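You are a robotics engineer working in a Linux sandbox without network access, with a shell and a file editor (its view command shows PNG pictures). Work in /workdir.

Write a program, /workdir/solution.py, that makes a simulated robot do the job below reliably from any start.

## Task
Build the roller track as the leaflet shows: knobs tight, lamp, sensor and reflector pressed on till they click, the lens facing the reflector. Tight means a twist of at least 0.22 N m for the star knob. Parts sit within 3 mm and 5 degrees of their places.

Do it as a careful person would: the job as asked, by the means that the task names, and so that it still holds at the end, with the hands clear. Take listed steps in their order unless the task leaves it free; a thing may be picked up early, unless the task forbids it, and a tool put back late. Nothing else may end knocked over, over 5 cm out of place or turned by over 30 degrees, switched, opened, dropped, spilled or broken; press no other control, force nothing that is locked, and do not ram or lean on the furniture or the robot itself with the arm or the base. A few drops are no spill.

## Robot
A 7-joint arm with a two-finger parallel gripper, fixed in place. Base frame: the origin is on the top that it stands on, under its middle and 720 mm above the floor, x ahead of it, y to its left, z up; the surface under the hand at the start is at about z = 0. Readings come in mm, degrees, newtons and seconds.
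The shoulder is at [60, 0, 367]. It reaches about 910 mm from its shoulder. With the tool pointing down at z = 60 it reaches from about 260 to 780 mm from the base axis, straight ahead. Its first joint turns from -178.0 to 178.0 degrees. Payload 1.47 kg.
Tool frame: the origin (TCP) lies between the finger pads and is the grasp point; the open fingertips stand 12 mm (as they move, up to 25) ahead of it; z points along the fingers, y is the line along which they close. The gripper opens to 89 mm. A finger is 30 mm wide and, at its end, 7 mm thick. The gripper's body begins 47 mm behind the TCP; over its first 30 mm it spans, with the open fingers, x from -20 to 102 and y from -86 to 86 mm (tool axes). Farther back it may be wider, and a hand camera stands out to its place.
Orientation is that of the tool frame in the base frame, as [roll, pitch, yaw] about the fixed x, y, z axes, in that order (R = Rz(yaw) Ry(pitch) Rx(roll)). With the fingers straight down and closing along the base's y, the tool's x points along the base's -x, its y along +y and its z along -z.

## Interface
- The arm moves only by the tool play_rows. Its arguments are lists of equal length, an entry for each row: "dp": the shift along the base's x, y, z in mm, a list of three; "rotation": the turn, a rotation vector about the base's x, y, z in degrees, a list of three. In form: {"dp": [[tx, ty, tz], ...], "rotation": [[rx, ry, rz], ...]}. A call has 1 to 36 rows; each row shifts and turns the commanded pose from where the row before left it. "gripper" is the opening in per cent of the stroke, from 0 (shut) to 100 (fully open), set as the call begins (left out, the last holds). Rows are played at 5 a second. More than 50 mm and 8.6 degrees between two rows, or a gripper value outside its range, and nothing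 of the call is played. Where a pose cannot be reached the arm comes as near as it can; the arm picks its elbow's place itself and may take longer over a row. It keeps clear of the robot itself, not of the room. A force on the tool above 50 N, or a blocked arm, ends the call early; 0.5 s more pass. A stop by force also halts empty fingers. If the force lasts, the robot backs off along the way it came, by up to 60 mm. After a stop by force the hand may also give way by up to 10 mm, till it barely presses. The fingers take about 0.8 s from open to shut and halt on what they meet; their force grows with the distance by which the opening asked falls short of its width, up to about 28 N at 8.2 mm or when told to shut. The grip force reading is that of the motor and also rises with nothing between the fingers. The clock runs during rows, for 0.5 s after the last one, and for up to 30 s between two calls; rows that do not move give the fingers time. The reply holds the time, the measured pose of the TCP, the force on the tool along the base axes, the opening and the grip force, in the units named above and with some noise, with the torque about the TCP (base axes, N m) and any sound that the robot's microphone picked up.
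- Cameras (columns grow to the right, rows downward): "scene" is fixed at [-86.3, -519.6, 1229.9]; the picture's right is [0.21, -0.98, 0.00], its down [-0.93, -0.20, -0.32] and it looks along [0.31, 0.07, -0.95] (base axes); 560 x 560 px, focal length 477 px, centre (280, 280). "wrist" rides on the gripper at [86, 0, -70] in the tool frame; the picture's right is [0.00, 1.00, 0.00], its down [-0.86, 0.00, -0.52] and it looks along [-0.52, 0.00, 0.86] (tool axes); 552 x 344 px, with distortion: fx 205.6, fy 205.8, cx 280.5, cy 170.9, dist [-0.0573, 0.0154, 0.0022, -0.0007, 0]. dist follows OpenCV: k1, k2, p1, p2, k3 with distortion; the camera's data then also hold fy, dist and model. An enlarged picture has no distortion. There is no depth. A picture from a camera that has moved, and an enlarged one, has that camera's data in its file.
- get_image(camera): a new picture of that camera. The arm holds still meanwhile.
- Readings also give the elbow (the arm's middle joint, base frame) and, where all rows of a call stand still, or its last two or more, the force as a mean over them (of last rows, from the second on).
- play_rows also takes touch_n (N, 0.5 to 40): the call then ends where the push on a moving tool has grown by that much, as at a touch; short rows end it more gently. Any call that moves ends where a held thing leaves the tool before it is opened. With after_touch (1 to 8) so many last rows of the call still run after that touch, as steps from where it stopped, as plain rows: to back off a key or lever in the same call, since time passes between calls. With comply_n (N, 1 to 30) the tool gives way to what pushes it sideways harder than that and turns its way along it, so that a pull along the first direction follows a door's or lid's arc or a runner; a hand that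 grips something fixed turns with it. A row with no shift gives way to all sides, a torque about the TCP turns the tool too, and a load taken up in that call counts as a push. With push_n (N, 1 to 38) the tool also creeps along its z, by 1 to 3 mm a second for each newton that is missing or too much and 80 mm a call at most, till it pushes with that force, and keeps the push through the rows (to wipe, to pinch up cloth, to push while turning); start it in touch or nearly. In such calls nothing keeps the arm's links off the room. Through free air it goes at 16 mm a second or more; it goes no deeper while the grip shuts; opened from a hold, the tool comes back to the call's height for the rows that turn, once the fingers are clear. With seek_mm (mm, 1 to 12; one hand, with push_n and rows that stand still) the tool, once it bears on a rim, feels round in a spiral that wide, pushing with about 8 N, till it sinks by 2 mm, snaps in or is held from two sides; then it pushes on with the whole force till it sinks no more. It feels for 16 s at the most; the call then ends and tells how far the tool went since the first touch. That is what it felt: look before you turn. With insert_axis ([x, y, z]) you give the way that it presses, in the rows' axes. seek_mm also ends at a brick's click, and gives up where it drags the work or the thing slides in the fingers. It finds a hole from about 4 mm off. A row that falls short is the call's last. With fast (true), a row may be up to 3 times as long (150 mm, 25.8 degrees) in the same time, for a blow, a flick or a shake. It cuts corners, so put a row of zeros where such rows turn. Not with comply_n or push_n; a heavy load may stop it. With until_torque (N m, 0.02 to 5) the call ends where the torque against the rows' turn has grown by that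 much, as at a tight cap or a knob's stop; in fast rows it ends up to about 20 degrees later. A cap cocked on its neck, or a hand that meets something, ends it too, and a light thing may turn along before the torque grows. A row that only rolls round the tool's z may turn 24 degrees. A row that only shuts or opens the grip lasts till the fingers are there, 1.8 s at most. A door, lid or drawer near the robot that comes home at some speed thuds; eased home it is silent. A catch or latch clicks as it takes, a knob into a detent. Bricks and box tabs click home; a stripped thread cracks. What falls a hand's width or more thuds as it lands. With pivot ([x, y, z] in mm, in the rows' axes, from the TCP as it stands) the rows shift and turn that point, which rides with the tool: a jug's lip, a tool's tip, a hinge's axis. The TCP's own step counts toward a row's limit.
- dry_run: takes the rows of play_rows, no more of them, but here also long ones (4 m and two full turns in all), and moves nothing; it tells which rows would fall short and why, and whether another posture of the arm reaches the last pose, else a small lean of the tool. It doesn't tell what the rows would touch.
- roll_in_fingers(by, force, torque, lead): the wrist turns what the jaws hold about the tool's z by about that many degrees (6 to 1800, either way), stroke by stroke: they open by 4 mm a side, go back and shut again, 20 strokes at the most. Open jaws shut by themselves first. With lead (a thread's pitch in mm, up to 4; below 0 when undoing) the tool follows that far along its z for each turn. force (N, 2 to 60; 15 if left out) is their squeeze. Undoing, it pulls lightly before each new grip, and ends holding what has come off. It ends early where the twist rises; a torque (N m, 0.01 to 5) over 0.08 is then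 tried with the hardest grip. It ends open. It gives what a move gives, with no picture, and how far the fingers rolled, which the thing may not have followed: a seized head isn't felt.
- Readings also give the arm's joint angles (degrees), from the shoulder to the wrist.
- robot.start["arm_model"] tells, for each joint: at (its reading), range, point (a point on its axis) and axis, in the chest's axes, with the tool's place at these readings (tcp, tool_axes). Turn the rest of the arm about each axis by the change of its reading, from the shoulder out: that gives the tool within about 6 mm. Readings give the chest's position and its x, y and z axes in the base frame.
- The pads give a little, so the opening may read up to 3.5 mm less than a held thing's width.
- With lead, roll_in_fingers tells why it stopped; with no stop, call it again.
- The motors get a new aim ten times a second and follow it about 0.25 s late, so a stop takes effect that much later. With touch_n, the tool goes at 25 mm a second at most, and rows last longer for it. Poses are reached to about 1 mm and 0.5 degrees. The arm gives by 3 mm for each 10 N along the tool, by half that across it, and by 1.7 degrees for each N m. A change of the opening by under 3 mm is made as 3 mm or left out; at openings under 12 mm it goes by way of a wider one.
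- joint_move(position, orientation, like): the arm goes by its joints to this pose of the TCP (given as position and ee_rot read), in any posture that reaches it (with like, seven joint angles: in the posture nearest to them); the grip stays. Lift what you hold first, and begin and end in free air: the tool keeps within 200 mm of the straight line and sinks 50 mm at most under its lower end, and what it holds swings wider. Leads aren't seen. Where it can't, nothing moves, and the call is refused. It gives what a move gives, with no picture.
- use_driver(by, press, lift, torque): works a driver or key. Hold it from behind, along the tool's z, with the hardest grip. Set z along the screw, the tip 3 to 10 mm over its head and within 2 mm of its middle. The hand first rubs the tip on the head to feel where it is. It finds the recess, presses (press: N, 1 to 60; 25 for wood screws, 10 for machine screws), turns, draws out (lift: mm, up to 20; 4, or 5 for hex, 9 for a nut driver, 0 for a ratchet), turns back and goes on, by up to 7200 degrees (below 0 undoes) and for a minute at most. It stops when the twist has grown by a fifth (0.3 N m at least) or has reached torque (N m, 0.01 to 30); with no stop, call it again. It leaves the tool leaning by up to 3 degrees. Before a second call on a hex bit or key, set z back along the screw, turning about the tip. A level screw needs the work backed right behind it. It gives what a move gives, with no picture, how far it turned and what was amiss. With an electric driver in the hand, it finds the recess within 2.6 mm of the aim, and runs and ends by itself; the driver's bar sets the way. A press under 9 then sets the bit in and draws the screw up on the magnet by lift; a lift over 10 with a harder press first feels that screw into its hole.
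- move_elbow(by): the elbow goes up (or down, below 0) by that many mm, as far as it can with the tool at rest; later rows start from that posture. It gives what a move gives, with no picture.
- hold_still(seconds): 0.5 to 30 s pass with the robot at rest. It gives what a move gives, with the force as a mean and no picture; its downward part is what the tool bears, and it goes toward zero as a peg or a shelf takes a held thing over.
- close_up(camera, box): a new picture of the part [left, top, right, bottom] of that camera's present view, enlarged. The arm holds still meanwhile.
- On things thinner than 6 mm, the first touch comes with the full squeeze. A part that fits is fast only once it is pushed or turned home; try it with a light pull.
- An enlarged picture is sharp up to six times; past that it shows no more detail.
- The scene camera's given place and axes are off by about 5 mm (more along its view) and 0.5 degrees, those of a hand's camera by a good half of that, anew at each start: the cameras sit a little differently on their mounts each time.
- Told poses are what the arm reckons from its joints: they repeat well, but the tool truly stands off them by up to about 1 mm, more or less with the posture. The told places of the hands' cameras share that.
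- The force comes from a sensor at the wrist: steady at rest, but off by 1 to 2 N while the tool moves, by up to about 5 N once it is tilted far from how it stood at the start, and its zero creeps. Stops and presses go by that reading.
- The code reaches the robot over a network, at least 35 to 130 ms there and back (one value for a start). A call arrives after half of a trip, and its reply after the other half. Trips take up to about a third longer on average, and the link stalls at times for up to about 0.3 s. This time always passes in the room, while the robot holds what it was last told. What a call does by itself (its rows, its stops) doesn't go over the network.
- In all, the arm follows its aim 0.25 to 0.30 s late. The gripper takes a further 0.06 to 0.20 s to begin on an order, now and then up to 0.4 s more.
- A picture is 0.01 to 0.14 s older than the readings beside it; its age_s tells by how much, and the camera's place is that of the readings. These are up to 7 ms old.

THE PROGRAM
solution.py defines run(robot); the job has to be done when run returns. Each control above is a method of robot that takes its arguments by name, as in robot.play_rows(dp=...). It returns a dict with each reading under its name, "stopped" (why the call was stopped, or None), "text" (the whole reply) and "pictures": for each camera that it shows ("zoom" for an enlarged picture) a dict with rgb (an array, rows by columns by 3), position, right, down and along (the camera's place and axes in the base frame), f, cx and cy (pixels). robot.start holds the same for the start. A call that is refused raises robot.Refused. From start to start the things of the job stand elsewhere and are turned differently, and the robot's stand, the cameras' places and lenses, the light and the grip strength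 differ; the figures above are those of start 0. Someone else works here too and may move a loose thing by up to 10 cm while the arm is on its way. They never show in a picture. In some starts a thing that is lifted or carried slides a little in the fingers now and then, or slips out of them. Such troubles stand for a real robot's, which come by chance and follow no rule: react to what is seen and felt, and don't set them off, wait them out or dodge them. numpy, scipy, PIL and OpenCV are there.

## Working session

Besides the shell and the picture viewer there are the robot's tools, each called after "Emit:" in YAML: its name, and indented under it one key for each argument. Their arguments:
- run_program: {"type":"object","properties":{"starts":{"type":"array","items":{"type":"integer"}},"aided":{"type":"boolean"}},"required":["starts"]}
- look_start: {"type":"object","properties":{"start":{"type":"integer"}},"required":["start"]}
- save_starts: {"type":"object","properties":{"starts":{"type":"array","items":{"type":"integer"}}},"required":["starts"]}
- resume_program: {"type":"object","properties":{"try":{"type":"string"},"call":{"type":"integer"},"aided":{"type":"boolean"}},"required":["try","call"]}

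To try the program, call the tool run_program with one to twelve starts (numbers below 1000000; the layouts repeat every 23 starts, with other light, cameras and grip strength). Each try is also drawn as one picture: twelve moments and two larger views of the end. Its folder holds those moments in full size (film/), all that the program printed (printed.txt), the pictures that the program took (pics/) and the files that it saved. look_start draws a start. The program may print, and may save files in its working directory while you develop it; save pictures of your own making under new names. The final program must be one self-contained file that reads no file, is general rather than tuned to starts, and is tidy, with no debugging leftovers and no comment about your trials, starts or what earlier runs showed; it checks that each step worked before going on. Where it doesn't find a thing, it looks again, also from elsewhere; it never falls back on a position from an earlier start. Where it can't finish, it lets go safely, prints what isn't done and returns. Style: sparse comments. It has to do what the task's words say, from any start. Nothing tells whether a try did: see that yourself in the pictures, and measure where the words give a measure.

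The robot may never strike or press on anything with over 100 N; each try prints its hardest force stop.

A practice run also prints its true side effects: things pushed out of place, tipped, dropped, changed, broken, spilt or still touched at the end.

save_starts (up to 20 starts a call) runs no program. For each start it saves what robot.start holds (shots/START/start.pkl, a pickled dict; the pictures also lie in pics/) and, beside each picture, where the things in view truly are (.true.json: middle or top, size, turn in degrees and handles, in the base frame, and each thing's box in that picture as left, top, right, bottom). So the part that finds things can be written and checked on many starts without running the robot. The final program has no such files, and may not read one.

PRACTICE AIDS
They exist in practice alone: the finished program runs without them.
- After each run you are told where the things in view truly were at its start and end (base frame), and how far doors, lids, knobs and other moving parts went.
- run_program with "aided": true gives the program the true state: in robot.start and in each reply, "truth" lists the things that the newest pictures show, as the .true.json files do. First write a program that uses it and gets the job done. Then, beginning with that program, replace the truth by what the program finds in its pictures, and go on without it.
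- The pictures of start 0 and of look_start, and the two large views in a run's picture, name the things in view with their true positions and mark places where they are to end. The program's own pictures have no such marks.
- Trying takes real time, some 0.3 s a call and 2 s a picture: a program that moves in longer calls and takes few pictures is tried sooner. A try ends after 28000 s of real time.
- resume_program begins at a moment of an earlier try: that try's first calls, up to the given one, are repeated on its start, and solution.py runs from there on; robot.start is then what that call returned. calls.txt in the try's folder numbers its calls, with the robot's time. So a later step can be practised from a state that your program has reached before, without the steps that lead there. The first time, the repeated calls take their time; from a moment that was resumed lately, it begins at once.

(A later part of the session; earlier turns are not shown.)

```bash
cd /workdir && sed -n 640,1180p tmp/final_check.py
```

```text
    def __init__(self, views, centre, half, cell, masks=()):
        self.views, self.cell = views, cell
        self.origin = np.array(centre[:2]) - half
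        ticks = np.arange(0, 2 * half + cell / 2, cell)
        self.xy = np.dstack(np.meshgrid(ticks, ticks)) + self.origin
        self.clear = [view.clear_of(masks) for view in views]

    def at(self, grid, points):
        cells = np.moveaxis((points[..., :2] - self.origin) / self.cell, -1, 0)[::-1]
        return ndimage.map_coordinates(grid, cells, "f4", order=1, mode="nearest")

    def covered(self, bodies, heights, margin):
        """The cells within a margin of the bodies at any of the heights."""
        result = np.zeros(self.xy.shape[:2], bool)
        for bulk, T in bodies:
            near = norm(self.xy - put(T, bulk.centre)[:2]) < bulk.radius + margin
            for z in heights if near.any() else []:
                result[near] |= bulk.gap(put(inv(T), np.c_[self.xy[near], np.full(near.sum(), z)]), margin + 1) < margin
        return result

    def layers(self, z):
        """For each view: the cells that it shows at a height, and their pixels."""
        points = np.dstack([self.xy, np.full(self.xy.shape[:2], z)])
        for view, clear in zip(self.views, self.clear):
            rows, columns = (np.flatnonzero(view.shows(points[::8, ::8], -40).any(k)) for k in (1, 0))
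            if len(rows):
                part = np.s_[max(8 * rows[0] - 8, 0):8 * rows[-1] + 9, max(8 * columns[0] - 8, 0):8 * columns[-1] + 9]
                pixels = view.project(points[part])
                steep = ramp(norm(points[part] - view.eye), 2.2 * (view.eye[2] - z), 1.4 * (view.eye[2] - z))
                yield view, part, pixels, view.inside(pixels) * lookup(clear, pixels / 6) * steep

    def level(self, tones, z):
        """How much of the tones each cell shows, and by how many views. The blue frame hides what is behind it."""
        amount, seen = np.zeros((2, *self.xy.shape[:2]), "f4")
        for view, part, pixels, weight in self.layers(z):
            if tones != "blue":
                weight = weight * (1 - 0.9 * view.tone("blue", pixels))
            amount[part] += weight * view.tone(tones, pixels)
            seen[part] += weight
        return amount / (seen + 0.02), seen

    def peaks(self, tones, z, inner, outer, yaws, count, allowed=True, least=0.25):
        """Level poses at which the inner rectangles show the tones and the outer ones don't, best first."""
        share, seen = self.level(tones, z)
        known = np.minimum(seen, 1)
        reach = int(norm(np.abs(np.reshape(inner + outer, (-1, 2, 2))).max(2)).max() / self.cell) + 1
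        offsets = np.dstack(np.meshgrid(*[np.arange(-reach, reach + 1) * self.cell] * 2))
        best, best_yaw = np.zeros((2, *share.shape))
        for yaw in yaws:
            x, y = np.moveaxis(offsets @ turn(Z, yaw)[:2, :2], 2, 0)
            means = []
            for rectangles, doubt in ((inner, 0), (outer, 0.5)):
                kernel = np.any([(x >= a) & (x <= b) & (y >= c) & (y <= d) for a, b, c, d in rectangles], 0).astype("f4")
                total, weight = (cv2.filter2D(m, -1, kernel / kernel.sum(), borderType=cv2.BORDER_CONSTANT)
                                 for m in (share * known, known))
                means.append((total + doubt * 0.3 * (1 - weight)) / (weight + 0.3 * (1 - weight)))
            better = (means[0] - means[1] > best) & allowed
            best[better], best_yaw[better] = (means[0] - means[1])[better], yaw
        found = []
        while len(found) < count and best.max() > least:
            k = np.unravel_index(best.argmax(), best.shape)
            found.append((best[k], flat(*self.xy[k], 0, best_yaw[k])))
            local = (self.xy - self.xy[k]) @ turn(Z, best_yaw[k])[:2, :2]
            best[np.all(np.abs(local) < np.abs(inner).max(0)[1::2] * 1.5 + 6, 2)] = 0
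        return found


def blob(length, width, gap=8, band=12):
    """A rectangle and a band round it."""
    a, b = length / 2, width / 2
    c, d = a + gap, b + gap
    return [(-a, a, -b, b)], [(-c, c, d, d + band), (-c, c, -d - band, -d), (c, c + band, -d, d), (-c - band, -c, -d, d)]


class Kind:
    """How a kind of part is found: its tones at a height, its size from above,
    the turns to try on a find and the score of a clear sight. Its rests tell which of its directions
    may point down, and how many regrips it is from upright then."""

    def __init__(self, count, tones, height, size, turns, clear, rests=()):
        self.count, self.tones, self.height, self.size, self.turns, self.clear = count, tones, height, size, turns, clear
        self.rests = [(-Z, 0), *rests]


SIDES = [(X, 1), (-X, 1), (Y, 1), (-Y, 1)]
KINDS = {
    "guide rail": Kind(2, "yellow", 6, (284, 40), (0, 180), 0.8,
                       [(unit((0, -6, -5)), 0.5), (-Y, 1), (unit((0, -7, 6)), 1.5), (unit((0, 3, 7)), 2)]),
    "end stop": Kind(1, "red", 25, (96, 22), (0,), 0.7, [(X, 1), (-X, 1), (Y, 2), (-Y, 2)]),
    "steel roller": Kind(5, "steel", 19, (108, 24), (0,), 0.35),
    "brake roller": Kind(1, "black", 19, (106, 26), (0,), 0.45),
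    "signal lamp": Kind(1, "orange", 32, (24, 24), (0,), 0.6, SIDES),
    "light sensor": Kind(1, "green", 28, (20, 20), range(0, 360, 45), 0.55, SIDES + [(Z, 2)]),
    "reflector": Kind(1, "white red", 22, (20, 20), range(0, 360, 45), 0.5,
                      [(X, 1), (-X, 1), (unit((0, 4, 1)), 1), (unit((0, -4, 1)), 1), (Z, 2)]),
    "star knob": Kind(4, "black", 28, (26, 26), (0, 30), 0.55, SIDES + [(Z, 2)]),
}


def resting(kind, down=-Z):
    """The pose in which a part lies at the origin with one of its directions down."""
    axis = np.cross(down, -Z)
    R = turn(unit(axis) if norm(axis) > 0.01 else X, angle(down, -Z))
    return pose(-R @ SHAPES[kind].centre * [1, 1, 0] - Z * (SHAPES[kind].vertices @ R[2]).min(), R)


class Thing:
    def __init__(self, kind, T, score=1.0):
        self.kind, self.T, self.score = kind, T, score
        self.shape, self.bulk = SHAPES[kind], BULKS[kind]
        self.fitted, self.sure, self.examined = False, True, False
        self.failed, self.bumps, self.snags, self.bad_places, self.drags = [], [], [], [], 0

    @property
    def centre(self):
        return put(self.T, self.shape.centre)

    @property
    def points(self):
        return put(self.T, part_points(self.kind))

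    @property
    def felt(self):
        """What the fingers have met beside the thing, where it lies now."""
        return [body for centre, body in self.bumps if norm(centre - self.centre) < 8]

    @property
    def is_long(self):
        return self.shape.radius > 40

    @property
    def is_upright(self):
        return self.T[2, 2] > 0.99

    @property
    def rest(self):
        return min(KINDS[self.kind].rests, key=lambda rest: self.T[2, :3] @ rest[0])


def shown(view, shape, T, blockers):
    """The share of a shape that a view shows."""
    points = put(T, shape.centre + 0.7 * (shape.vertices[::max(1, len(shape.vertices) // 24)] - shape.centre))
    within = points[view.shows(points, 8)]
    return (~view.hidden(within, blockers)).sum() / len(points) if len(within) else 0


def nearest_views(views, shape, T, blockers, count=4):
    """The views that show the most of a shape."""
    shares = [shown(view, shape, T, blockers) for view in views]
    worth = [share ** 2 * view.f / norm(view.eye - put(T, shape.centre)) * (share > 0.25) for view, share in zip(views, shares)]
    return [views[k] for k in np.argsort(worth)[::-1][:count] if worth[k] > 0]


def match(views, kind, guesses, blockers, reach=12):
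    """The best fit of a part from the guessed poses. A roller may lie on the tray."""
    shape = SHAPES[kind]
    views = nearest_views(views, shape, guesses[0], blockers)
    raised = ("roller" in kind) * (1 if len(views) > 1 else 0.3)
    spread = [reach, reach, 4 * raised, 0, 10 * raised, 20 * (kind != "signal lamp")]
    best = Thing(kind, guesses[0], 0.0)
    for T in guesses if views else []:
        T, quality, _ = fit(views, shape, T, spread, reach, blockers, flat(*put(T, shape.centre), heading(T[:3, 0])))
        score = quality * np.sqrt(agreement(views, shape, T, blockers))
        if score > best.score:
            best = Thing(kind, T, score)
    return best


def find_parts(chart, ground, kind, blockers):
    """The parts of a kind that stand upright, clear of the blockers."""
    spec, count, found = KINDS[kind], KINDS[kind].count, []
    yaws = range(0, 180, 4 if spec.size[0] > 200 else 9) if spec.size[0] > spec.size[1] else [0]
    allowed = ground.holds(chart.xy) & ~chart.covered(blockers, [spec.height], 8)
    for contrast, T in chart.peaks(spec.tones, spec.height, *blob(*spec.size), yaws, count + 5, allowed):
        if sum(t.score > 0.75 * contrast for t in found) >= count:
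            break
        thing = match(chart.views, kind, [T @ flat(0, 0, 18 * ("roller" in kind), yaw) for yaw in spec.turns], blockers)
        thing.score = np.sqrt(thing.score * contrast)
        if thing.score > 0.5 and all(norm(thing.centre - t.centre) > 20 for t in found):
            found.append(thing)
    return sorted(found, key=lambda t: -t.score)[:count]


@functools.lru_cache(maxsize=None)
def probes(kind):
    """Points about a part's middle, within its coloured pieces and round them, with the weights that they count by."""
    shape = SHAPES[kind]
    points = np.random.default_rng(0).uniform(shape.vertices.min(0) - 10, shape.vertices.max(0) + 10, (8000, 3))
    gap = Shape([s for s in shape.solids if s.tone in KINDS[kind].tones]).gap(points, 12)
    inner, outer = points[gap < 0][:110], points[(gap > 4) & (gap < 10)][:110]
    return np.vstack([inner, outer]) - shape.centre, np.repeat([1 / len(inner), -0.5 / len(outer)], [len(inner), len(outer)])


def settle(views, kind, T, blockers):
    """The part fitted freely from a guess. It has to lie on something, and if it stands on the table, it stands straight."""
    shape = SHAPES[kind]
    T, quality, _ = fit(views, shape, T, [8, 8, 8, 12, 12, 15], 8, blockers)
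    lowest = put(T, shape.vertices)[:, 2].min()
    if kind == "end stop" and T[2, 2] < -0.5:
        T = T @ pose(2 * shape.centre, turn(X, 180))
    if "roller" in kind:
        T = unrolled(T, Z)
    elif angle(T[:3, 2], Z) < 7 and lowest < 3:
        T = flat(*put(T, shape.centre)[:2], 0, heading(T[:3, 0])) @ resting(kind)
    room = gaps(put(T, part_points(kind)), blockers, 9)
    floating, sunk = min(room.min(), lowest), max(-np.percentile(room, 8), 0) + max(-lowest, 0)
    possible = (0.5 + 0.5 * ramp(max(floating, sunk), 8, 3)) * ramp(np.mean(room < 1.5), 0.6, 0.4)
    return Thing(kind, T, quality * np.sqrt(agreement(views, shape, T, blockers)) * possible)


def search(chart, kind, blockers, count, allowed=True):
    """Parts of a kind, however they lie, best first. Poses are shifted and turned till they fill
    the space in which the views agree on the part's colour, and then fitted to the edges."""
    spec, shape, cell = KINDS[kind], SHAPES[kind], chart.cell
    layers = ((z, *chart.level(spec.tones, z)) for z in np.arange(cell / 2, 125, cell))
    space = np.array([share ** 2 * ramp(seen, 0, 1.6) * (allowed & ~chart.covered(blockers, [z], 2))
                      for z, share, seen in layers])
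    origin = np.r_[chart.origin, cell / 2]
    points, weights = probes(kind)
    starts = np.array([turn(Z, yaw) @ resting(kind, down)[:3, :3] for down, _ in spec.rests for yaw in range(0, 360, 15)])
    dense, found = ndimage.gaussian_filter(space, 6 / cell), []
    while len(found) < count and dense.max() > 0.12:
        labels = ndimage.label(dense > 0.7 * dense.max())[0]
        lump = labels == labels.flat[dense.argmax()]
        dense[ndimage.binary_dilation(lump, iterations=5)] = 0
        R, p = starts, np.tile(np.argwhere(lump).mean(0)[::-1] * cell + origin, (len(starts), 1))
        for step in np.geomspace(shape.radius / 3, 1.5, 16):
            moves = np.array([twist(step * v * [1, 1, 1, *[50 / shape.radius] * 3]) for v in np.r_[np.eye(7, 6), -np.eye(6)]])
            R, p = moves[:, None, :3, :3] @ R, p + moves[:, None, :3, 3]
            cells = (R @ points.T + (p - origin)[..., None]) / cell
            fill = ndimage.map_coordinates(space, np.moveaxis(cells, 2, 0)[::-1], order=1) @ weights
            R, p, fill = (a[fill.argmax(0), np.arange(len(starts))] for a in (R, p, fill))
        best = fill.reshape(-1, 6).argmax(1) + np.arange(0, len(fill), 6)
        guesses = [pose(p[k], R[k]) @ pose(-shape.centre) for k in best[np.argsort(-fill[best])] if fill[k] >= fill.max() - 0.2]
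        views = nearest_views(chart.views, shape, guesses[0], blockers)
        things = [settle(views, kind, T, blockers) for T in guesses if views and fill.max() > 0.15]
        found.append(max(things, key=lambda t: t.score, default=Thing(kind, guesses[0], 0.0)))
        found[-1].score *= ramp(fill.max(), 0.1, 0.4)
    return sorted(found, key=lambda t: -t.score)


class Ground:
    """Where the table is, and what stands on it that the job has no name for."""

    def __init__(self, views, frame):
        self.frame, self.unknown = frame, True
        self.extend(views)

    def extend(self, views):
        self.chart = Chart(views, self.frame[:3, 3], 850, 5, [(STAND, np.eye(4))])
        self.unknown &= self.chart.level("table", 0)[0] < 0.5
        wide = cv2.morphologyEx((~self.unknown).astype("u1"), cv2.MORPH_OPEN, np.ones((5, 5)))
        _, labels, stats, _ = cv2.connectedComponentsWithStats(wide | self.chart.covered([(FRAME_BULK, self.frame)], [TOP], 30))
        cells = np.argwhere(labels == 1 + stats[1:, 4].argmax())[:, ::-1]
        self.top = cv2.fillConvexPoly(np.zeros_like(wide), cv2.convexHull(cells), 1)
        self.top[self.chart.covered([(STAND, np.eye(4))], [84], 0)] = 0
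        self.explain([])

    def holds(self, points):
        return self.chart.at(cv2.erode(self.top, np.ones((5, 5))), points) > 0.5

    def explain(self, bodies, margin=14):
        """Whatever else hides the table is taken to be the taller, the wider it is."""
        self.unknown &= ~self.chart.covered(bodies, [2, 15, 30, TOP - 2], margin)
        unknown = cv2.morphologyEx(self.unknown.astype("u1"), cv2.MORPH_OPEN, np.ones((2, 2)))
        self.clutter = unknown * (30 + 2 * self.chart.cell * cv2.distanceTransform(unknown, cv2.DIST_L2, 3))


def table_colour(views, centre):
    """The prevailing colour round a place."""
    points = np.c_[np.dstack(np.meshgrid(*[np.arange(-280, 281, 12)] * 2)).reshape(-1, 2) + centre[:2], np.zeros(47 * 47)]
    colours = np.vstack([v.sample(v.project(points[v.shows(points)])) for v in views if v.shows(points).any()])
    colours = colours[colours[:, 1] > colours[:, 2] + 0.06]
    colour = np.median(colours, 0)
    for within in (0.1, 0.06, 0.06):
        colour = np.median(colours[norm(colours[:, 1:] - colour[1:]) < within], 0)
    return colour


def find_frame(views, centre):
    """The frame's pose, or None. Also corrects the hand camera's place, which all the views share."""
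    chart = Chart(views, centre, 550, 5)
    inner = [(-200, 200, 62, 100), (-200, 200, -100, -62)]
    outer = [(-150, 150, -25, 25), (-200, 200, 125, 150), (-200, 200, -150, -125), (220, 245, -100, 100), (-245, -220, -100, 100)]
    for _, T in chart.peaks("blue", TOP - 4, inner, outer, range(0, 180, 3), 1):
        views = nearest_views(views, FRAME, T, [], 10)
        T = calibrate(views, T @ pose((-12, 0, 0)), 26, lambda points, tone, contour: contour & (np.abs(points[:, 0]) < 160))[0]
        guesses = [T @ flat(12 + slide, 0, 0, yaw) @ pose((-12, 0, 0)) for yaw in (0, 180) for slide in range(-30, 31, 10)]
        fits = [fit(views, FRAME, guess, [10, 4, 0, 0, 0, 1], 12) for guess in guesses]
        T = max(fits, key=lambda row: row[1] * agreement(views, FRAME, row[0]))[0]
        T, quality = calibrate(views, calibrate(views, T, 10)[0], 3)
        if quality > 0.5:
            return T
    return None


def calibrate(views, frame, reach, pick=None, blockers=()):
    def pose_of(x):
        views[0].mount[:] = twist(x[3:])
        return frame @ flat(x[0], x[1], 0, x[2])

    def edges_of(now, within):
        return [Edges(v, FRAME, now, within, blockers, 10, pick) for v in views]

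    x, quality, _ = refine(edges_of, pose_of, np.r_[0, 0, 0, untwist(views[0].mount)], [9, 9, 2, 2, 2, 3, 0.3, 0.3, 0.3], reach)
    return pose_of(x), quality


def find_fixtures(ground, frame):
    """Standing leaflets, the wall that they back onto and the roller tray, as (bulk, pose)."""
    chart, found = ground.chart, []
    inner = [(-208, 208, 2, 26), (-208, -180, 0, 90), (180, 208, 0, 90)]
    outer = [(-210, 210, -36, -6), (220, 260, -10, 60), (-260, -220, -10, 60)]
    inland = cv2.erode(ground.top, np.ones((15, 15))) > 0
    for contrast, T in chart.peaks("white", 0, inner, outer, range(0, 360, 5), 2, inland):
        T, quality, _ = fit(nearest_views(chart.views, LEAFLET, T, [], 6), LEAFLET, T, [12, 12, 0, 0, 0, 4], 20, about=T)
        if contrast > 0.55:
            found.append((LEAFLET_BULK, T))
    found += [(WALL, T) for _, T in found[:1]]
    for contrast, T in chart.peaks("wood", 6, *blob(262, 184), range(0, 180, 5), 1, inland, 0.08):
        T, quality, _ = fit(nearest_views(chart.views, TRAY, T, []), TRAY, T, [10, 10, 0, 0, 0, 4], 14, [(FRAME_BULK, frame)])
        if quality > 0.3:
            found.append((TRAY_BULK, T))
    return found


# ---------------------------------------------------------------- the arm

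DOWN = np.diag([1.0, -1.0, -1.0])
STILL = [0.0, 0.0, 0.0]


class Kinematics:
    """The arm's joints, with the elbow kept upright."""

    def __init__(self, start):
        model = start["arm_model"]
        chest = pose(start["chest position"], np.array(start["chest axes"]).T)
        self.at = np.array(model["at"])
        self.points = put(chest, model["point"])
        self.axes = unit(np.array(model["axis"]) @ chest[:3, :3].T)
        self.tool = chest @ pose(model["tcp"], np.array(model["tool_axes"]).T)
        self.limits = np.array(model["range"]) + np.outer([5, 5, 5, 4, 20, 5, 12], [1, -1])
        self.limits[3, 0] = 24
        self.shoulder = self.points[1]

    def forward(self, q):
        R, t, points, axes = np.eye(3), np.zeros(3), np.empty((7, 3)), np.empty((7, 3))
        for k in range(7):
            points[k], axes[k] = R @ self.points[k] + t, R @ self.axes[k]
            R = R @ turn(self.axes[k], q[k] - self.at[k])
            t = points[k] - R @ self.points[k]
        return pose(t, R) @ self.tool, points, axes

    def may_reach(self, T):
        wrist = T[:3, 3] - 247 * T[:3, 2] - self.shoulder
        return norm(wrist - 76 * unit(wrist - (wrist @ T[:3, 2]) * T[:3, 2])) < 655

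    def solve(self, T, seed=None):
        """The joint angles for a pose, or None."""
        if seed is None:
            wrist = T[:3, 3] - 247 * T[:3, 2] - self.shoulder
            bend = np.degrees(np.arccos(np.clip((norm(wrist) - 76) / 660, 0.2, 0.97)))
            lift = 85 - bend - np.degrees(np.arcsin(unit(wrist)[2]))
            spin = wrap(heading(wrist) - heading(T[:3, 0]))
            q = np.array([heading(wrist), lift, 0, 2 * bend + 10, 0, max(170 - lift - 2 * bend, 25), spin])
        else:
            q = np.array(seed, float)
        for _ in range(25):
            now, points, axes = self.forward(q)
            R = T[:3, :3] @ now[:3, :3].T
            error = np.r_[(T[:3, 3] - now[:3, 3]) / 300, (R - R.T)[[2, 0, 1], [1, 2, 0]] / 2]
            if np.abs(error).max() < 1e-3:
                return q if np.all((q > self.limits[:, 0]) & (q < self.limits[:, 1])) and np.trace(R) > 2 else None
            J = np.r_[np.cross(axes, now[:3, 3] - points).T / 300, axes.T]
            J[:, 2] *= 0.15
            step = J.T @ np.linalg.solve(J @ J.T + 1e-4 * np.eye(6), error)
            step[2] *= 0.15
            q += np.degrees(step) * min(1, 0.4 / np.abs(step).max())
        return None

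    def polar(self, T, roll):
        """Bearing, radius, height, lean (two angles) and the spin nearest to the last joint's angle."""
        p = T[:3, 3] - self.shoulder * [1, 1, 0]
        R = turn(Z, -heading(p)) @ T[:3, :3]
        lean = unit(np.cross(-Z, R[:, 2])) * angle(-Z, R[:, 2])
        spin = -heading(Rotation.from_rotvec(-lean, degrees=True).apply(R[:, 0]))
        return np.array([heading(p), norm(p[:2]), p[2], lean[0], lean[1], roll + wrap(spin - roll)])

    def from_polar(self, bearing, radius, height, lean_x, lean_y, spin):
        lean = Rotation.from_rotvec([lean_x, lean_y, 0], degrees=True).as_matrix()
        return flat(*self.shoulder[:2], 0, bearing) @ pose((radius, 0, height), lean @ turn(Z, -spin) @ DOWN)

    def perch(self, bearing, spin):
        """A pose high over the table, with the upper arm about upright."""
        return self.from_polar(bearing, 430, 380, 0, 0, spin)


def between(A, B, share):
    R = Rotation.from_rotvec(rotvec(B @ inv(A)) * share, degrees=True).as_matrix()
    return pose(A[:3, 3] + share * (B[:3, 3] - A[:3, 3]), R @ A[:3, :3])


def row_count(A, B, step):
    return max(norm(B[:3, 3] - A[:3, 3]) / step, norm(rotvec(B @ inv(A))) / 8.0)


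class Arm:
    def __init__(self, robot):
        self.robot = robot
        self.state = robot.start
        self.kin = Kinematics(robot.start)
        self.mount = np.eye(4)
        self.table = np.zeros(3)
        self.camera = View(robot.start["pictures"]["wrist"])
        self.camera_place = inv(self.T) @ self.camera.told
        self.sounds = []

    @property
    def T(self):
        return pose(self.state["position"], Rotation.from_euler("xyz", self.state["ee_rot"], degrees=True).as_matrix())

    @property
    def joints(self):
        return np.array(self.state["joint angles"])

    @property
    def is_wound(self):
        return abs(self.joints[2]) > 55 or abs(self.joints[4]) > 115

    @property
    def width(self):
        return self.state["grip_width"]

    @property
    def twist(self):
        """The clockwise twist that the hand gives."""
        return self.state["torque"][2]

    @property
    def force(self):
        return np.array(self.state.get("mean force", self.state["contact_force"]), float)

    @property
    def has_clicked(self):
        return any("snap" in sound or "click" in sound for sound in self.sounds)

    def call(self, name, **arguments):
        self.state = getattr(self.robot, name)(**arguments)
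        self.sounds += [str(self.state["heard"])] if "heard" in self.state else []
        return self.state["stopped"]

    def rows(self, shifts, turns=None, opening=None, **options):
        """Plays rows, in as many calls as they need; gives the reason of a stop."""
        shifts = np.array(shifts, float).reshape(-1, 3)
        turns = np.zeros_like(shifts) if turns is None else np.array(turns, float)
        if opening is not None:
            options["gripper"] = float(np.clip(100 * opening / STROKE, 0, 100))
        for k in np.array_split(np.arange(len(shifts)), (len(shifts) + 35) // 36):
            if self.call("play_rows", dp=shifts[k].tolist(), rotation=turns[k].tolist(), **options):
                break
        return self.state["stopped"]

    def steps(self, path, step, start=None):
        """Rows along the poses, starting and ending gently."""
        path = [self.T if start is None else start, *path]
        marks = np.cumsum([0] + [row_count(a, b, step) + 1e-6 for a, b in zip(path, path[1:])])
        count = int(np.ceil(marks[-1]))
        pace = np.ones(count) if count < 3 else np.r_[0.4, np.ones(count), 0.4]
        poses = [path[0]]
        for mark in np.cumsum(pace) / pace.sum() * marks[-1]:
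            k = min(np.searchsorted(marks, mark), len(path) - 1)
            poses.append(between(path[k - 1], path[k], (mark - marks[k - 1]) / (marks[k] - marks[k - 1])))
        return ([b[:3, 3] - a[:3, 3] for a, b in zip(poses, poses[1:])],
                [rotvec(b @ inv(a)) for a, b in zip(poses, poses[1:])])

    def follow(self, path, step=40, **options):
        return self.rows(*self.steps(path, step), **options)

    def push(self, force, rows=6, **options):
        return self.rows([STILL] * rows, push_n=force, insert_axis=[0, 0, -1], **options)

    def swivel(self, point, degrees, step, sink=0.0, **options):
        """Turns the tool clockwise about the vertical through a point."""
        count = int(abs(degrees) / step - 0.01) + 1
        poses = [flat(*point[:2], -sink * k, -degrees * k) @ flat(*-point[:2]) @ self.T for k in np.linspace(0, 1, count + 1)]
        return self.rows(np.diff([T[:3, 3] for T in poses], axis=0), [-Z * degrees / count] * count, **options)

    def grip(self, opening):
        self.rows([STILL], opening=opening)

    def wait(self, seconds=0.5):
        self.call("hold_still", seconds=seconds)

    def reposture(self, T):
        """Swings the joints to the plain posture for a pose, in stages if it won't go at once."""
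        for stages in (1, 2, 4):
            with contextlib.suppress(self.robot.Refused):
                for q in np.linspace(self.joints, self.kin.solve(T), stages + 1)[1:]:
                    stage = self.kin.forward(q)[0]
                    self.call("joint_move", position=stage[:3, 3].tolist(), like=q.tolist(),
                              orientation=Rotation.from_matrix(stage[:3, :3]).as_euler("xyz", degrees=True).tolist())
                return

    def picture(self, box):
        picture = self.robot.close_up(camera="wrist", box=[int(b) for b in box])["pictures"]["zoom"]
        view = View(picture, self.mount, self.T, round(self.width))
        view.table = self.table
        return view

    def look(self, points):
        """An enlarged picture that takes in the points, as far as the camera sees them."""
        self.camera.told = self.T @ self.camera_place
        size = self.camera.size
        pixels = np.clip(self.camera.project(points), 0, size)
        low, high = pixels.min(0), pixels.max(0)
        half = np.minimum(np.maximum((high - low) / 2 + 8, 30), (170, 130))
        half = np.minimum(np.maximum(half, half[::-1] * 0.7), size / 2)
        middle = np.clip((low + high) / 2, half, size - half)
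        return self.picture([*(middle - half), *(middle + half)])


# ---------------------------------------------------------------- planning

BACK_OFF = 75.0
REGRIP, DRAG, RIGHTING = 6.0, 7.0, 25.0  # the costs of setting a part down anew, of dragging it, and of each turn toward upright
ROUGH = 11.0
STEEPEST = 58.0


class Hold:
    """Where the pads take a part: a point, the line across (or the axis of a round piece), the width there,
    and how far the fingertips pass that point. A hold with a max_tilt is good for fitting the part.
    Its style is "flat", "round", "rough" (the part may turn as the fingers shut) or "scrape" (they slide on the table)."""

    def __init__(self, centre, line, width, bites, cost=0.0, max_tilt=-1, style="flat"):
        self.centre, self.line, self.width = np.array(centre, float), line, width
        self.bites, self.cost, self.max_tilt, self.style = bites, cost, max_tilt, style
        self.least = 8 if style == "rough" else 0.6 * width
        self.floor = -2 if style == "scrape" else 1.9
```

```bash
cd /workdir && sed -n 1180,1620p tmp/final_check.py
```

```text
        self.floor = -2 if style == "scrape" else 1.9


ROLLER_HOLDS = [Hold((x, 0, 0), X, 30, (11, 8, 5.5), abs(x) / 10, 30 if abs(x) < 30 else -1, "round")
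                for x in (0, 15, -15, 32, -32, 47, -47)]
ROLLER_HOLDS += [Hold((x, 0, 0), X, 8, (9, 6), abs(x) / 10, style="round") for x in (72.5, -72.5, 75, -75)]
HOLDS = {
    "steel roller": ROLLER_HOLDS,
    "brake roller": ROLLER_HOLDS,
    "guide rail": [Hold((x, -20, 14), Y, 4, (5, 2, -1, -4), abs(x) / 12, -1 if x else 48) for x in (0, 25, -25, 50, -50)]
    + [Hold((x, 12, 1.5), Z, 3, (8, 4), abs(x) / 12) for x in (0, 40, -40)]
    + [Hold((x, 0, 5.5), unit((0, 4, -1)), 45.4, [1.3], 5 + abs(x) / 12, style="scrape") for x in (0, 30, -30)],
    "star knob": [Hold((0, 0, 28), Z, 30, (6, 3, 0.5), 0, 24, "round"), Hold((0, 0, 24), Z, 30, (12, 6), 0.5, style="round"),
                  Hold((0, 0, 9), Z, 16, (6, 3), style="round")],
    "end stop": [Hold((x, 0, 30), Y, 24, (16, 10, 4, 0), abs(x) / 10, -1 if x else 24) for x in (0, 20, -20, 42, -42)]
    + [Hold((x, 0, 22.5), Z, 45, (8, 4), 1) for x in (15, -15)],
    "reflector": [Hold((0, 0.1, 41), Y, 9, (15, 11, 7, 3), 0, 30), Hold((0, 0, 36), X, 30, (12, 7, 3), 1),
                  Hold((0, 0, 40), Z, 26, (12, 7), 2.5, style="round")],
    "light sensor": [Hold((0, 0, 38), X, 22, (18, 13, 8, 3), 0, 30), Hold((0, 1.8, 33), Y, 35, (12, 7, 3), 1),
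                     Hold((0, 0, 36), Z, 30, (12, 7), 2.5, style="round")],
    "signal lamp": [Hold((0, 0, 28), Z, 30, (10, 7, 4), 0, 24, "round")],
}
SYMMETRY = {"steel roller": 180, "brake roller": 180, "end stop": 180, "star knob": 15, "signal lamp": 15}


def rough_holds(thing, yaw):
    """Holds across the top of a small part's outline, for where it lies wedged."""
    if thing.is_long:
        return
    points = part_points(thing.kind, True)
    depths = (points @ thing.T[2, :3]).max() - points @ thing.T[2, :3]
    for way, depth in itertools.product(yaw + np.arange(0, 180, 15), (26, 19, 13, 8)):
        axes = thing.T[:3, :3].T @ turn(Z, way)
        top = points[depths < depth] @ axes
        low, high = top.min(0), top.max(0)
        yield Hold(axes @ (low + high) / 2, axes[:, 0], high[0] - low[0], [depth / 2], ROUGH + (26 - depth) / 3, style="rough")


def crowding(gap):
    return 8 / gap - 1 if gap > 0.7 else np.inf


def strain(q):
    """The cost of a posture with the wrist nearly straight, where the arm winds itself up, or with the elbow shut."""
    return 2 * ramp(q[5], 22, -8) + ramp(q[3], 171, 177) + max(0, abs(q[6]) - 130) / 30


def tool_poses(kind, in_hand, place):
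    """The tool's poses that put a held part at a place."""
    in_hand = unrolled(in_hand, -Z) if "roller" in kind else in_hand
    return [place @ flat(0, 0, 0, yaw) @ inv(in_hand) for yaw in range(0, 360, SYMMETRY.get(kind, 360))]


class Grasp:
    """The tool's pose and opening for taking a part, and the rest on which the part can then be set down."""

    def __init__(self, T, hold, opening, in_hand, direct, rest, lift, cost):
        self.T, self.hold, self.opening, self.in_hand = T, hold, opening, in_hand
        self.direct, self.rest, self.lift, self.cost = direct, rest, lift, cost

    @property
    def above(self):
        return shifted(self.T, -BACK_OFF * self.T[:3, 2])


class World:
    """What is known of the table, and which moves it allows."""

    def __init__(self, kin, frame, ground, fixtures):
        self.kin, self.frame, self.ground = kin, frame, ground
        self.fixtures = [(STAND, np.eye(4))] + fixtures
        self.things = []
        self.hardships = {}

    @property
    def middle(self):
        return put(self.frame, (40, 0, 0))

    def bodies(self, *without):
        return [(FRAME_BULK, self.frame), *self.fixtures] + [(t.bulk, t.T) for t in self.things if t not in without]

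    def loose(self, kind=None):
        return [t for t in self.things if not t.fitted and kind in (None, t.kind)]

    def in_frame(self, thing):
        return clearance(thing.points, [(FRAME_SPACE, self.frame)], 1) < 0

    def missing(self, kind):
        return KINDS[kind].count - sum(t.kind == kind for t in self.things)

    def masks(self):
        return [body for body in self.fixtures if body[0] is not TRAY_BULK]

    def lookalikes(self, kind, *without):
        """The pieces of known things that have a kind's colours."""
        tones = KINDS[kind].tones.replace("white", "steel").split()
        return [(s, t.T) for t in self.things if t not in without
                for s in t.shape.solids if s.tone.replace("white", "steel") in tones]

    def search(self, views, kind, centre, half, count, *without):
        """Where parts of a kind may lie, best first. Known things are blanked out, unless that leaves nothing clear."""
        found, alike = [], self.lookalikes(kind, *without)
        for masks in [alike, []] if alike else [[]]:
            chart = Chart(views, centre, half, 3 if half < 250 else 4, self.masks() + masks)
            found += search(chart, kind, self.bodies(*without), count, self.ground.holds(chart.xy))
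            if any(t.score > KINDS[kind].clear for t in found):
                break
        return sorted(found, key=lambda t: -t.score)

    def intrusion(self, points):
        """How deep the points reach into things that have no name."""
        return max(0.0, (self.ground.chart.at(self.ground.clutter, points) - points[:, 2]).max())

    def posture(self, T, seed=None):
        q = self.kin.solve(T, seed) if self.kin.may_reach(T) else None
        if q is None:
            return None
        forearm = np.linspace(*self.kin.forward(q)[1][[3, 5]], 8)
        return q if clearance(forearm, self.fixtures[1:], 70) > 65 else None

    def elbow_room(self, T):
        return clearance(T[None, :3, 3], [body for body in self.fixtures if body[0] is WALL], 300)

    def reaches(self, *poses):
        return all(self.posture(T) is not None for T in poses)

    def is_free(self, T, opening=STROKE):
        return self.reaches(T) and clearance(put(T, hand_points(opening, False)), self.bodies(), 20) >= 20

    def viewpoints(self, point):
        """Tool poses and openings with which the camera sees a point from three sides."""
        offset = point - self.kin.shoulder
        for spins in ((-115, -70, -160), (0, 35, -35), (115, 70, 160)):
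            for side, spin, lean, distance in itertools.product((0, 20, -20), spins, (0, 18, -18, 34, 48), (140, 200)):
                T = self.kin.from_polar(heading(offset), norm(offset[:2]), point[2], side, -lean, spin) @ pose((25, 0, -distance))
                in_sight = clearance(np.linspace(put(T, CAMERA), point, 20)[:-3], self.masks(), 8) >= 8
                if opening := in_sight and next((w for w in (STROKE, 20) if self.is_free(T, w)), None):
                    yield T, opening
                    break

    def hardship(self, thing, target):
        """The least that fitting a part at a target costs. Near the shoulder, the hand has to be tilted for it."""
        key, hold, best = target.tobytes(), HOLDS[thing.kind][0], 9.0
        if key not in self.hardships:
            square = pose(hold.centre, DOWN @ turn(Z, 90 * ((hold.line @ X == 1) != (hold.style == "round"))))
            tilts = sorted(range(-hold.max_tilt, hold.max_tilt + 1, 6), key=abs)
            for tilt, yaw, bite in itertools.product(tilts, (0, 180), hold.bites):
                if abs(tilt) / 10 < best - 0.3:
                    tool = square @ flat(0, 0, 0, yaw) @ pose(R=turn(Y, tilt)) @ pose((0, 0, bite - tip_depth(hold.width)))
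                    cost = self.seating(thing, inv(tool), hold.width, target)[0]
                    best = min(best, cost + abs(tilt) / 10 + (hold.bites[0] - bite) / 4)
            self.hardships[key] = best
        return self.hardships[key]

    def stances(self, thing, hardship, worst):
        """Rows of (cost, hold, tool axes, lean, slide along the pads, whether good for fitting, rest), cheapest first."""
        rows, axes, level = [], thing.T[:3, :3], thing.rest[1]
        for hold in [*HOLDS[thing.kind], *rough_holds(thing, heading(self.frame[:3, 0]))]:
            line, leans, tilts = axes @ hold.line, range(-36, 37, 6), range(-180, 180, 6)
            slides = (0, 4, -4, 8, -8, 12, -12) if level else [0] if thing.is_long else (0, 7, -7)
            if hold.style == "rough":
                across, leans, tilts = [(line, 0), (-line, 0)], (0, 12, -12), range(-48, 49, 12)
                slides = (0, 4, -4, 8, -8, 12, -12)
            elif hold.style == "round" and abs(line[2]) > 0.7:
                off_lobes = 0.06 * (thing.kind == "star knob")
                across = [(axes @ turn(Z, a) @ Y, off_lobes * abs(wrap(a, 60))) for a in range(0, 360, 15)]
                leans = range(-18, 19, 6)
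            elif hold.style == "round":
                across = [(s * turn(line, a) @ unit(np.cross(line, Z)), abs(a) / 12) for a in range(-32, 33, 8) for s in (1, -1)]
                leans = [0]
            else:
                across = [(line, 0), (-line, 0)] * int(abs(line[2]) < 0.7)
                leans = [0] if hold.style == "scrape" else leans
            for (y, cost), tilt in itertools.product(across, tilts):
                z = -Z if hold.style == "rough" else unit(np.cross(y, np.cross(y, axes @ (Z + 0.001 * X))))
                R = np.c_[np.cross(y, z), y, z] @ turn(Y, tilt)
                slant = angle(R[:, 2], -Z + y[2] * y)
                if slant > STEEPEST:
                    continue
                reach = {"rough": 0, "scrape": STEEPEST + 7}.get(hold.style, STEEPEST)
                rests = [rest for rest in KINDS[thing.kind].rests if reach and angle(R[:, 2] @ axes, rest[0]) < reach]
                rest = min(rests + [(-axes[2], level + 0.01)], key=lambda rest: rest[1])
                cost += hold.cost + slant / 10 + RIGHTING * rest[1] + 4 * abs(y @ axes @ rest[0]) * (level > 0)
                for lean, slide in itertools.product(leans, slides) if cost - hardship < worst else ():
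                    fits = abs(tilt) <= hold.max_tilt and not slide
                    extra = abs(lean) / 5 + (lean / 12) ** 2 + abs(slide) / 4 + (-hardship if fits else REGRIP)
                    rows.append((cost + extra, hold, R, lean, slide, fits, rest))
        return sorted(rows, key=lambda row: row[0])

    def grasp(self, thing, target=None, ignore=(), near=None, worst=36.0):
        """The best way to take a thing; direct if it can be fitted at the target in that grip."""
        bodies = [(bulk, T) for bulk, T in self.bodies(thing, *ignore) + thing.felt
                  if norm(put(T, bulk.centre) - thing.centre) < bulk.radius + 380]
        best, seats, hardship = None, {}, 0 if target is None else self.hardship(thing, target)
        worst += RIGHTING * thing.rest[1]
        for cost, hold, R, lean, slide, fits, rest in self.stances(thing, hardship, worst):
            if cost >= worst:
                break
            square, hand = pose(put(thing.T, hold.centre), R), hand_points(round(hold.width))
            if near is not None:
                cost += min(angle(R[:, 0], near[:3, 0]) / 100, 0.8)
            for bite in hold.bites:
                offset = pose((slide, 0, bite - tip_depth(hold.width)))
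                T, in_hand = square @ pose(R=turn(X, lean)) @ offset, inv(square @ offset) @ thing.T
                total = cost + (hold.bites[0] - bite) / 4 + 5 * sum(row_count(T, failed, 10) < 1.5 for failed in thing.failed)
                if total >= worst or not self.kin.may_reach(T):
                    continue
                shut = put(T, hand)
                if shut[:, 2].min() < hold.floor or total + crowding(clearance(shut[::5], bodies, 8)) >= worst:
                    continue
                drop = max(0, 1.9 - put(tool_poses(thing.kind, in_hand, resting(thing.kind, rest[0]))[0], hand)[:, 2].min())
                if drop > 6 or clearance(hand_points(round(hold.width) + 9), [(thing.shape, in_hand)], 2) < 1.4:
                    continue
                total += drop / 2
                direct = fits and target is not None
                if direct:
                    key = id(hold), bite, *(in_hand[:3, :3] @ hold.line if hold.style == "round" else in_hand.ravel()).round(2)
                    if key not in seats:
                        seats[key] = self.seating(thing, in_hand, hold.width, target)[0]
                    direct = seats[key] < REGRIP
                    total += seats[key] if direct else REGRIP + hardship
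                fit_cost, opening = self.entry(thing, T, hold.width, bodies, worst - total) if total < worst else (0, None)
                if opening is None:
                    continue
                q = self.posture(T)
                if q is None or self.posture(shifted(T, -BACK_OFF * T[:3, 2]), q) is None:
                    break
                lift_cost, lift = self.exit(thing, T, shut, q, bodies, 0.15 * (hold.style == "rough"))
                total += fit_cost + lift_cost + strain(q)
                if total < worst:
                    worst, best = total, Grasp(T, hold, opening, in_hand, direct, rest, lift, total)
        return best

    def entry(self, thing, T, width, bodies, worst):
        """The cost and the opening with which the fingers get down round a thing."""
        best = worst, None
        shut = clearance(put(T, hand_points(round(width))), bodies, 8)
        for spare in (22, 32, 14, 9) if crowding(shut) < worst else ():
            opening = round(width + spare)
            points = swept(put(T, hand_points(opening)), -T[:3, 2], [0, 7, 16, 30, 50, BACK_OFF])
            own = clearance(points[points[:, 2] < 120], [(thing.bulk, thing.T)], 8)
            cost = 0.5 * crowding(own + 1) + (spare != 22) * 0.1
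            if cost < best[0]:
                cost += crowding(clearance(points, bodies, shut)) + min(self.intrusion(points), 80) / 10
                cost += min(self.intrusion(put(T, hand_points(opening + 22, False))), 40) / 25
                best = min(best, (cost, opening), key=lambda pair: pair[0])
        return best

    def exit(self, thing, T, hand, q, bodies, give):
        """The cost and the shifts of the lift: where something is close over or beside the part, it moves aside on the way."""
        body = thing.points + give * (thing.centre - thing.points)
        body = body[gaps(body, bodies, 1) > 0]  # a peg may stand in it
        points, best = np.vstack([hand[::2], body]), (np.inf, None)
        needed = clearance(points, bodies, 2) - 1
        asides = [9 * Z + turn(Z, yaw) @ X * distance for distance in (4, 10, 18, 32) for yaw in range(0, 360, 45)]
        can_rise, shares = clearance(swept(points, Z, (3, 6, 9)), bodies, 2) >= needed, np.linspace(0, 1, 4)
        for aside in [9 * Z] + asides:
            first = 9 * Z if can_rise else aside / 4
            cost = norm(aside[:2]) / 16 + 2.5 * sum(norm(aside - snag) < 8 for snag in thing.snags)
            if cost < best[0] - 0.3 and clearance(swept(points + first, aside - first, shares), bodies, 2) >= needed:
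                gap = clearance(swept(points + aside, Z, np.arange(3, 58, 3)), bodies, 7)
                cost += crowding(gap + 1) if gap > 0 else 7 - 6 * gap if gap > -1.8 else np.inf
                top = aside + (BACK_OFF - 9) * Z
                if cost < best[0] and (raised := self.posture(shifted(T, top), q)) is not None:
                    best = min(best, (cost + 3 * ramp(raised[3], 171, 177), (first, aside, top)), key=lambda pair: pair[0])
        return best

    def fingertips(self, thing):
        """The tool's poses with the shut fingertips on top of a thing, the most upright first."""
        bodies, hand, body, poses = self.bodies(thing), hand_points(0), thing.points, []
        offsets = np.outer((0, 25, -25, 50, -50), X) if thing.is_long else np.outer((0, 17, -17), Z)
        if thing.kind == "guide rail" and thing.is_upright:
            offsets = [(0, 12, 0), (0, 18, 0), (50, 14, 0), (-50, 14, 0)]
        leans = [(0, 0), *itertools.product((15, 30, 42), range(0, 360, 45))]
        for (lean, swing), offset, yaw in itertools.product(leans, offsets, (90, 270, 0, 180)):
            spot = put(thing.T, thing.shape.centre + offset)
            spot[2] = body[norm((body - spot)[:, :2]) < 14, 2].max(initial=3)
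            R = turn(turn(Z, swing) @ X, lean) @ turn(Z, heading(thing.T[:3, 0]) + yaw) @ DOWN
            T = pose(spot, R) @ pose((0, 0, -tip_depth(0)))
            T = shifted(T, Z * (spot[2] - put(T, hand)[:, 2].min()))
            if clearance(swept(put(T, hand), Z, range(0, 51, 10)), bodies, 4) > 3 and self.reaches(T, shifted(T, 50 * Z)):
                poses.append(T)
                if len(poses) > 15:
                    break
        return poses

    def drag(self, thing, target, worst):
        """The tool's pose and the shift that best drag a thing to where it is easier to grip, or None.
        Rubber clings and small things topple or roll, so for them that is a last resort."""
        bodies, body, best = self.bodies(thing), thing.points, None
        price = DRAG * (1 + (thing.kind == "brake roller") + 2 * (not thing.is_long)) + 4 * thing.drags
        if body[:, 2].min() > 9 or worst < price + 1:
            return None
        needed, starts = clearance(body, bodies, 1) - 2, self.fingertips(thing)
        along, square = heading(thing.T[:3, 0]), heading(self.frame[:3, 0])
        for yaw in [along, along + 180, *(square + np.arange(0, 360, 30))]:
            if thing.is_long and thing.kind != "guide rail" and abs(wrap(yaw - along, 180)) > 7:
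                continue
            for shift in np.outer((25, 45, 70, 100), turn(Z, yaw) @ X):
                cost, moved = price + norm(shift) / 40, Thing(thing.kind, shifted(thing.T, shift))
                moved.bumps = [(moved.centre, body) for body in thing.felt]
                if cost >= worst or clearance(swept(body, shift, np.linspace(0.1, 1, 16)), bodies, 1) < needed:
                    break
                T = next((T for T in starts if self.reaches(shifted(T, shift), shifted(T, shift + 50 * Z))
                          and clearance(swept(put(T, hand_points(0)), shift, np.linspace(0, 1, 8)), bodies, 4) > 3), None)
                if T is None or not self.ground.holds(moved.points).all():
                    break
                if grasp := self.grasp(moved, target, [thing], worst=min(worst - cost, 18)):
                    worst, best = cost + max(grasp.cost - RIGHTING * thing.rest[1], 0) - 0.3, (T, shift)
        return best

    def obstacle(self, thing, target, worst):
        """The loose neighbour whose removal would make a thing much easier to take, or None."""
        body = thing.points
        apart = {other: clearance(body, [(other.bulk, other.T)], 70) for other in self.loose() if other is not thing}
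        near = [other for other in sorted(apart, key=apart.get) if apart[other] < 70]
        for other in near[:3] if worst > 20 else ():
            if self.grasp(thing, target, [other], worst=min(worst - 14, 12)) and self.grasp(other, worst=14):
                return other
        return None

    def seat_cost(self, thing, T, width):
        """How hard it is for the hand to come down to a pose and let go there, and the last joint's angle."""
        q = self.posture(T)
        above = None if q is None else self.posture(shifted(T, 45 * Z), q)
        if above is None:
            return np.inf, 0
        points = swept(put(T, hand_points(round(width) + 10)), Z, [0, 12, 30])
        cramped = ramp(np.minimum(above - self.kin.limits[:, 0], self.kin.limits[:, 1] - above)[:6].min(), 3, 0)
        return crowding(1 + clearance(points, self.bodies(thing), 7)) / 3 + 1.5 * cramped, q[6]

    def seating(self, thing, in_hand, width, target, near=None):
        """The cost and the tool's pose for fitting a held part at the target; the cost is infinite if it can't be."""
        if thing.kind == "star knob":
            T, span = self.stroke(thing, in_hand, target)
            return (240 / span - 1) / 2 if span else np.inf, T
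        rows = []
        for T in tool_poses(thing.kind, in_hand, target):
            cost, roll = self.seat_cost(thing, T, width)
            rows.append((cost + max(0, abs(roll) - 110) / 30 + (0 if near is None else abs(roll - near) / 150), T))
        return min(rows, key=lambda row: row[0])

    def stroke(self, knob, in_hand, target):
        """The tool's pose at which the longest clockwise stroke on a knob begins, and that stroke's angle."""
        poses = tool_poses(knob.kind, in_hand, target)[::-1]
        step = 360 // len(poses)
        free = [self.seat_cost(knob, T, 34)[0] < 2 for T in poses] * 2
        runs = [(free[k:k + len(poses)] + [False]).index(False) - 1 for k in range(len(poses))]
        first = int(np.argmax(runs))
        span = int(np.clip(runs[first] * step // 60 * 60, 0, 240))
        return poses[(first + (runs[first] - span // step) // 2) % len(poses)], span

    def parking(self, thing, in_hand, grasp, target):
        """The tool's pose that sets a held part down on the bare table, where it is easy to take, and the part's; or None."""
        chart, bodies = self.ground.chart, self.bodies(thing)
        free = (self.ground.clutter == 0) & (self.ground.top > 0) & ~chart.covered(bodies, [2, 15, 30, TOP - 2, 80], 4)
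        free &= ~chart.covered([(FRAME_SPACE, self.frame)], [TOP + 2], 4)
        room = cv2.distanceTransform(free.astype("u1"), cv2.DIST_L2, 3) * chart.cell
        spots = chart.xy[::2, ::2][room[::2, ::2] > 30]
        outward, is_lying = spots - self.kin.shoulder[:2], grasp.rest[1] > 0
        handy = ((norm(spots - thing.centre[:2]) + norm(spots - self.frame[:2, 3])) / 300
                 + np.clip(np.abs(norm(outward) - 470 - 30 * is_lying) - 130 + 90 * is_lying, 0, None) / 15)
        rest = resting(thing.kind, grasp.rest[0])
        half = np.abs(put(rest, thing.shape.vertices)[:, :2]).max(0)
        spine = np.outer(np.linspace(-1, 1, 9), half - half.min())
        rows = []
        for yaw in range(0, 360, 15):
            least = chart.at(room, spots[:, None] + spine @ turn(Z, yaw)[:2, :2].T).min(1) - half.min()
            cost = handy + np.clip(60 - least, 0, None) / 8 + 4 * np.clip(unit(outward) @ turn(Z, yaw)[:2] @ rest[:3, 2], 0, 1)
            rows += [(cost[k], flat(*spots[k], 0, yaw) @ rest) for k in np.argsort(cost)[:900:10] if least[k] > 12]
        best, awkward = (np.inf, None), list(thing.bad_places)
        for cost, place in sorted(rows, key=lambda row: row[0]):
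            if cost >= best[0] or len(awkward) > 40:
                break
            if any(norm((place - other)[:3, 3]) < 50 and norm(rotvec(place @ inv(other))) < 25 for other in awkward):
                continue
            T = tool_poses(thing.kind, in_hand, place)[0]
            q = self.posture(T)
            if q is None or any(self.posture(shifted(T, BACK_OFF * away), q) is None for away in (Z, -T[:3, 2])):
                continue
            hand = put(T, hand_points(round(grasp.hold.width) + 20, False))
            points = np.vstack([swept(hand, Z, [0, 30, BACK_OFF]), swept(hand, -T[:3, 2], [30, BACK_OFF])])
            cost += 3 * crowding(clearance(points, bodies, 20) / 2.5) + self.intrusion(hand) / 10
            cost += abs(q[6]) / 150 + 3 * strain(q)
            if cost < best[0] - 0.2:
                if self.grasp(Thing(thing.kind, place), target, [thing], worst=5 - 5 * is_lying) is None:
                    awkward.append(place)
                    cost += 20
                best = min(best, (cost, (T, place)), key=lambda row: row[0])
        return best[1]

    def route(self, start, roll, goal, load, bodies):
        """The lowest clear path round the shoulder between two poses, for the load's points (tool frame), or None."""
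        q = self.kin.solve(goal)
        if q is None:
            return None
        a, b = self.kin.polar(start, roll), self.kin.polar(goal, q[6])

        def margins(poses):
            points = np.vstack([put(T, load) for T in poses])
            return np.array([min(clearance(points, bodies, 16), points[:, 2].min(), 16 - self.intrusion(points) / 4),
                             clearance(points, [body for body in bodies if body[0] is LEAFLET_BULK], 45)])

        needed = np.minimum(margins([start]), margins([goal])) - 1.5
        radii = (0, 280) if min(a[1], b[1]) < 270 else [0]
        ways = [(0, 0, 0), *itertools.product((120, 150, 190, 240, 300, 350, 410), radii, (0, 1))]
        for berth, (height, radius, bulge) in itertools.product((45, 14), ways):
            knots = [a, a.copy(), (a + b) / 2, b.copy(), b]
            for knot in knots[1:4]:
                knot[1:3] = np.maximum(knot[1:3], (radius, height))
            if bulge:
                knots[2][[1, 3, 4]] = 420, 0, 0
            line = [a]
            for u, v in zip(knots, knots[1:]):
                count = np.abs((v - u) * [np.radians(max(u[1], v[1])), 1, 1, 3, 3, 2.5]).max() / 24
                line += list(np.linspace(u, v, int(np.ceil(count)) + 1)[1:])
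            poses = [self.kin.from_polar(*x) for x in line[1:]] or [goal]
            if np.any(margins(poses) < np.minimum(needed, (16, berth))):
                continue
            seed = q
            for T in poses[:0:-2]:
                seed = self.posture(T, seed * [1, 1, 0, 1, 1, 1, 1])
                if seed is None and (seed := self.posture(T)) is None:
                    break
            else:
                return poses
        return None


# ---------------------------------------------------------------- the job

class Step:
    """A part's place on the frame, the height over it at which the part begins to go on, and at which it then rests."""

    def __init__(self, kind, place, lead_in, rest=0):
        self.kind, self.place, self.lead_in, self.rest = kind, place, lead_in, rest
        self.thing = None

    def holds(self, T):
        """Whether a part at a pose (in the frame's axes) is on this place, fastened or not."""
        offset, centre, period = inv(self.place) @ T, SHAPES[self.kind].centre, SYMMETRY.get(self.kind, 360)
```

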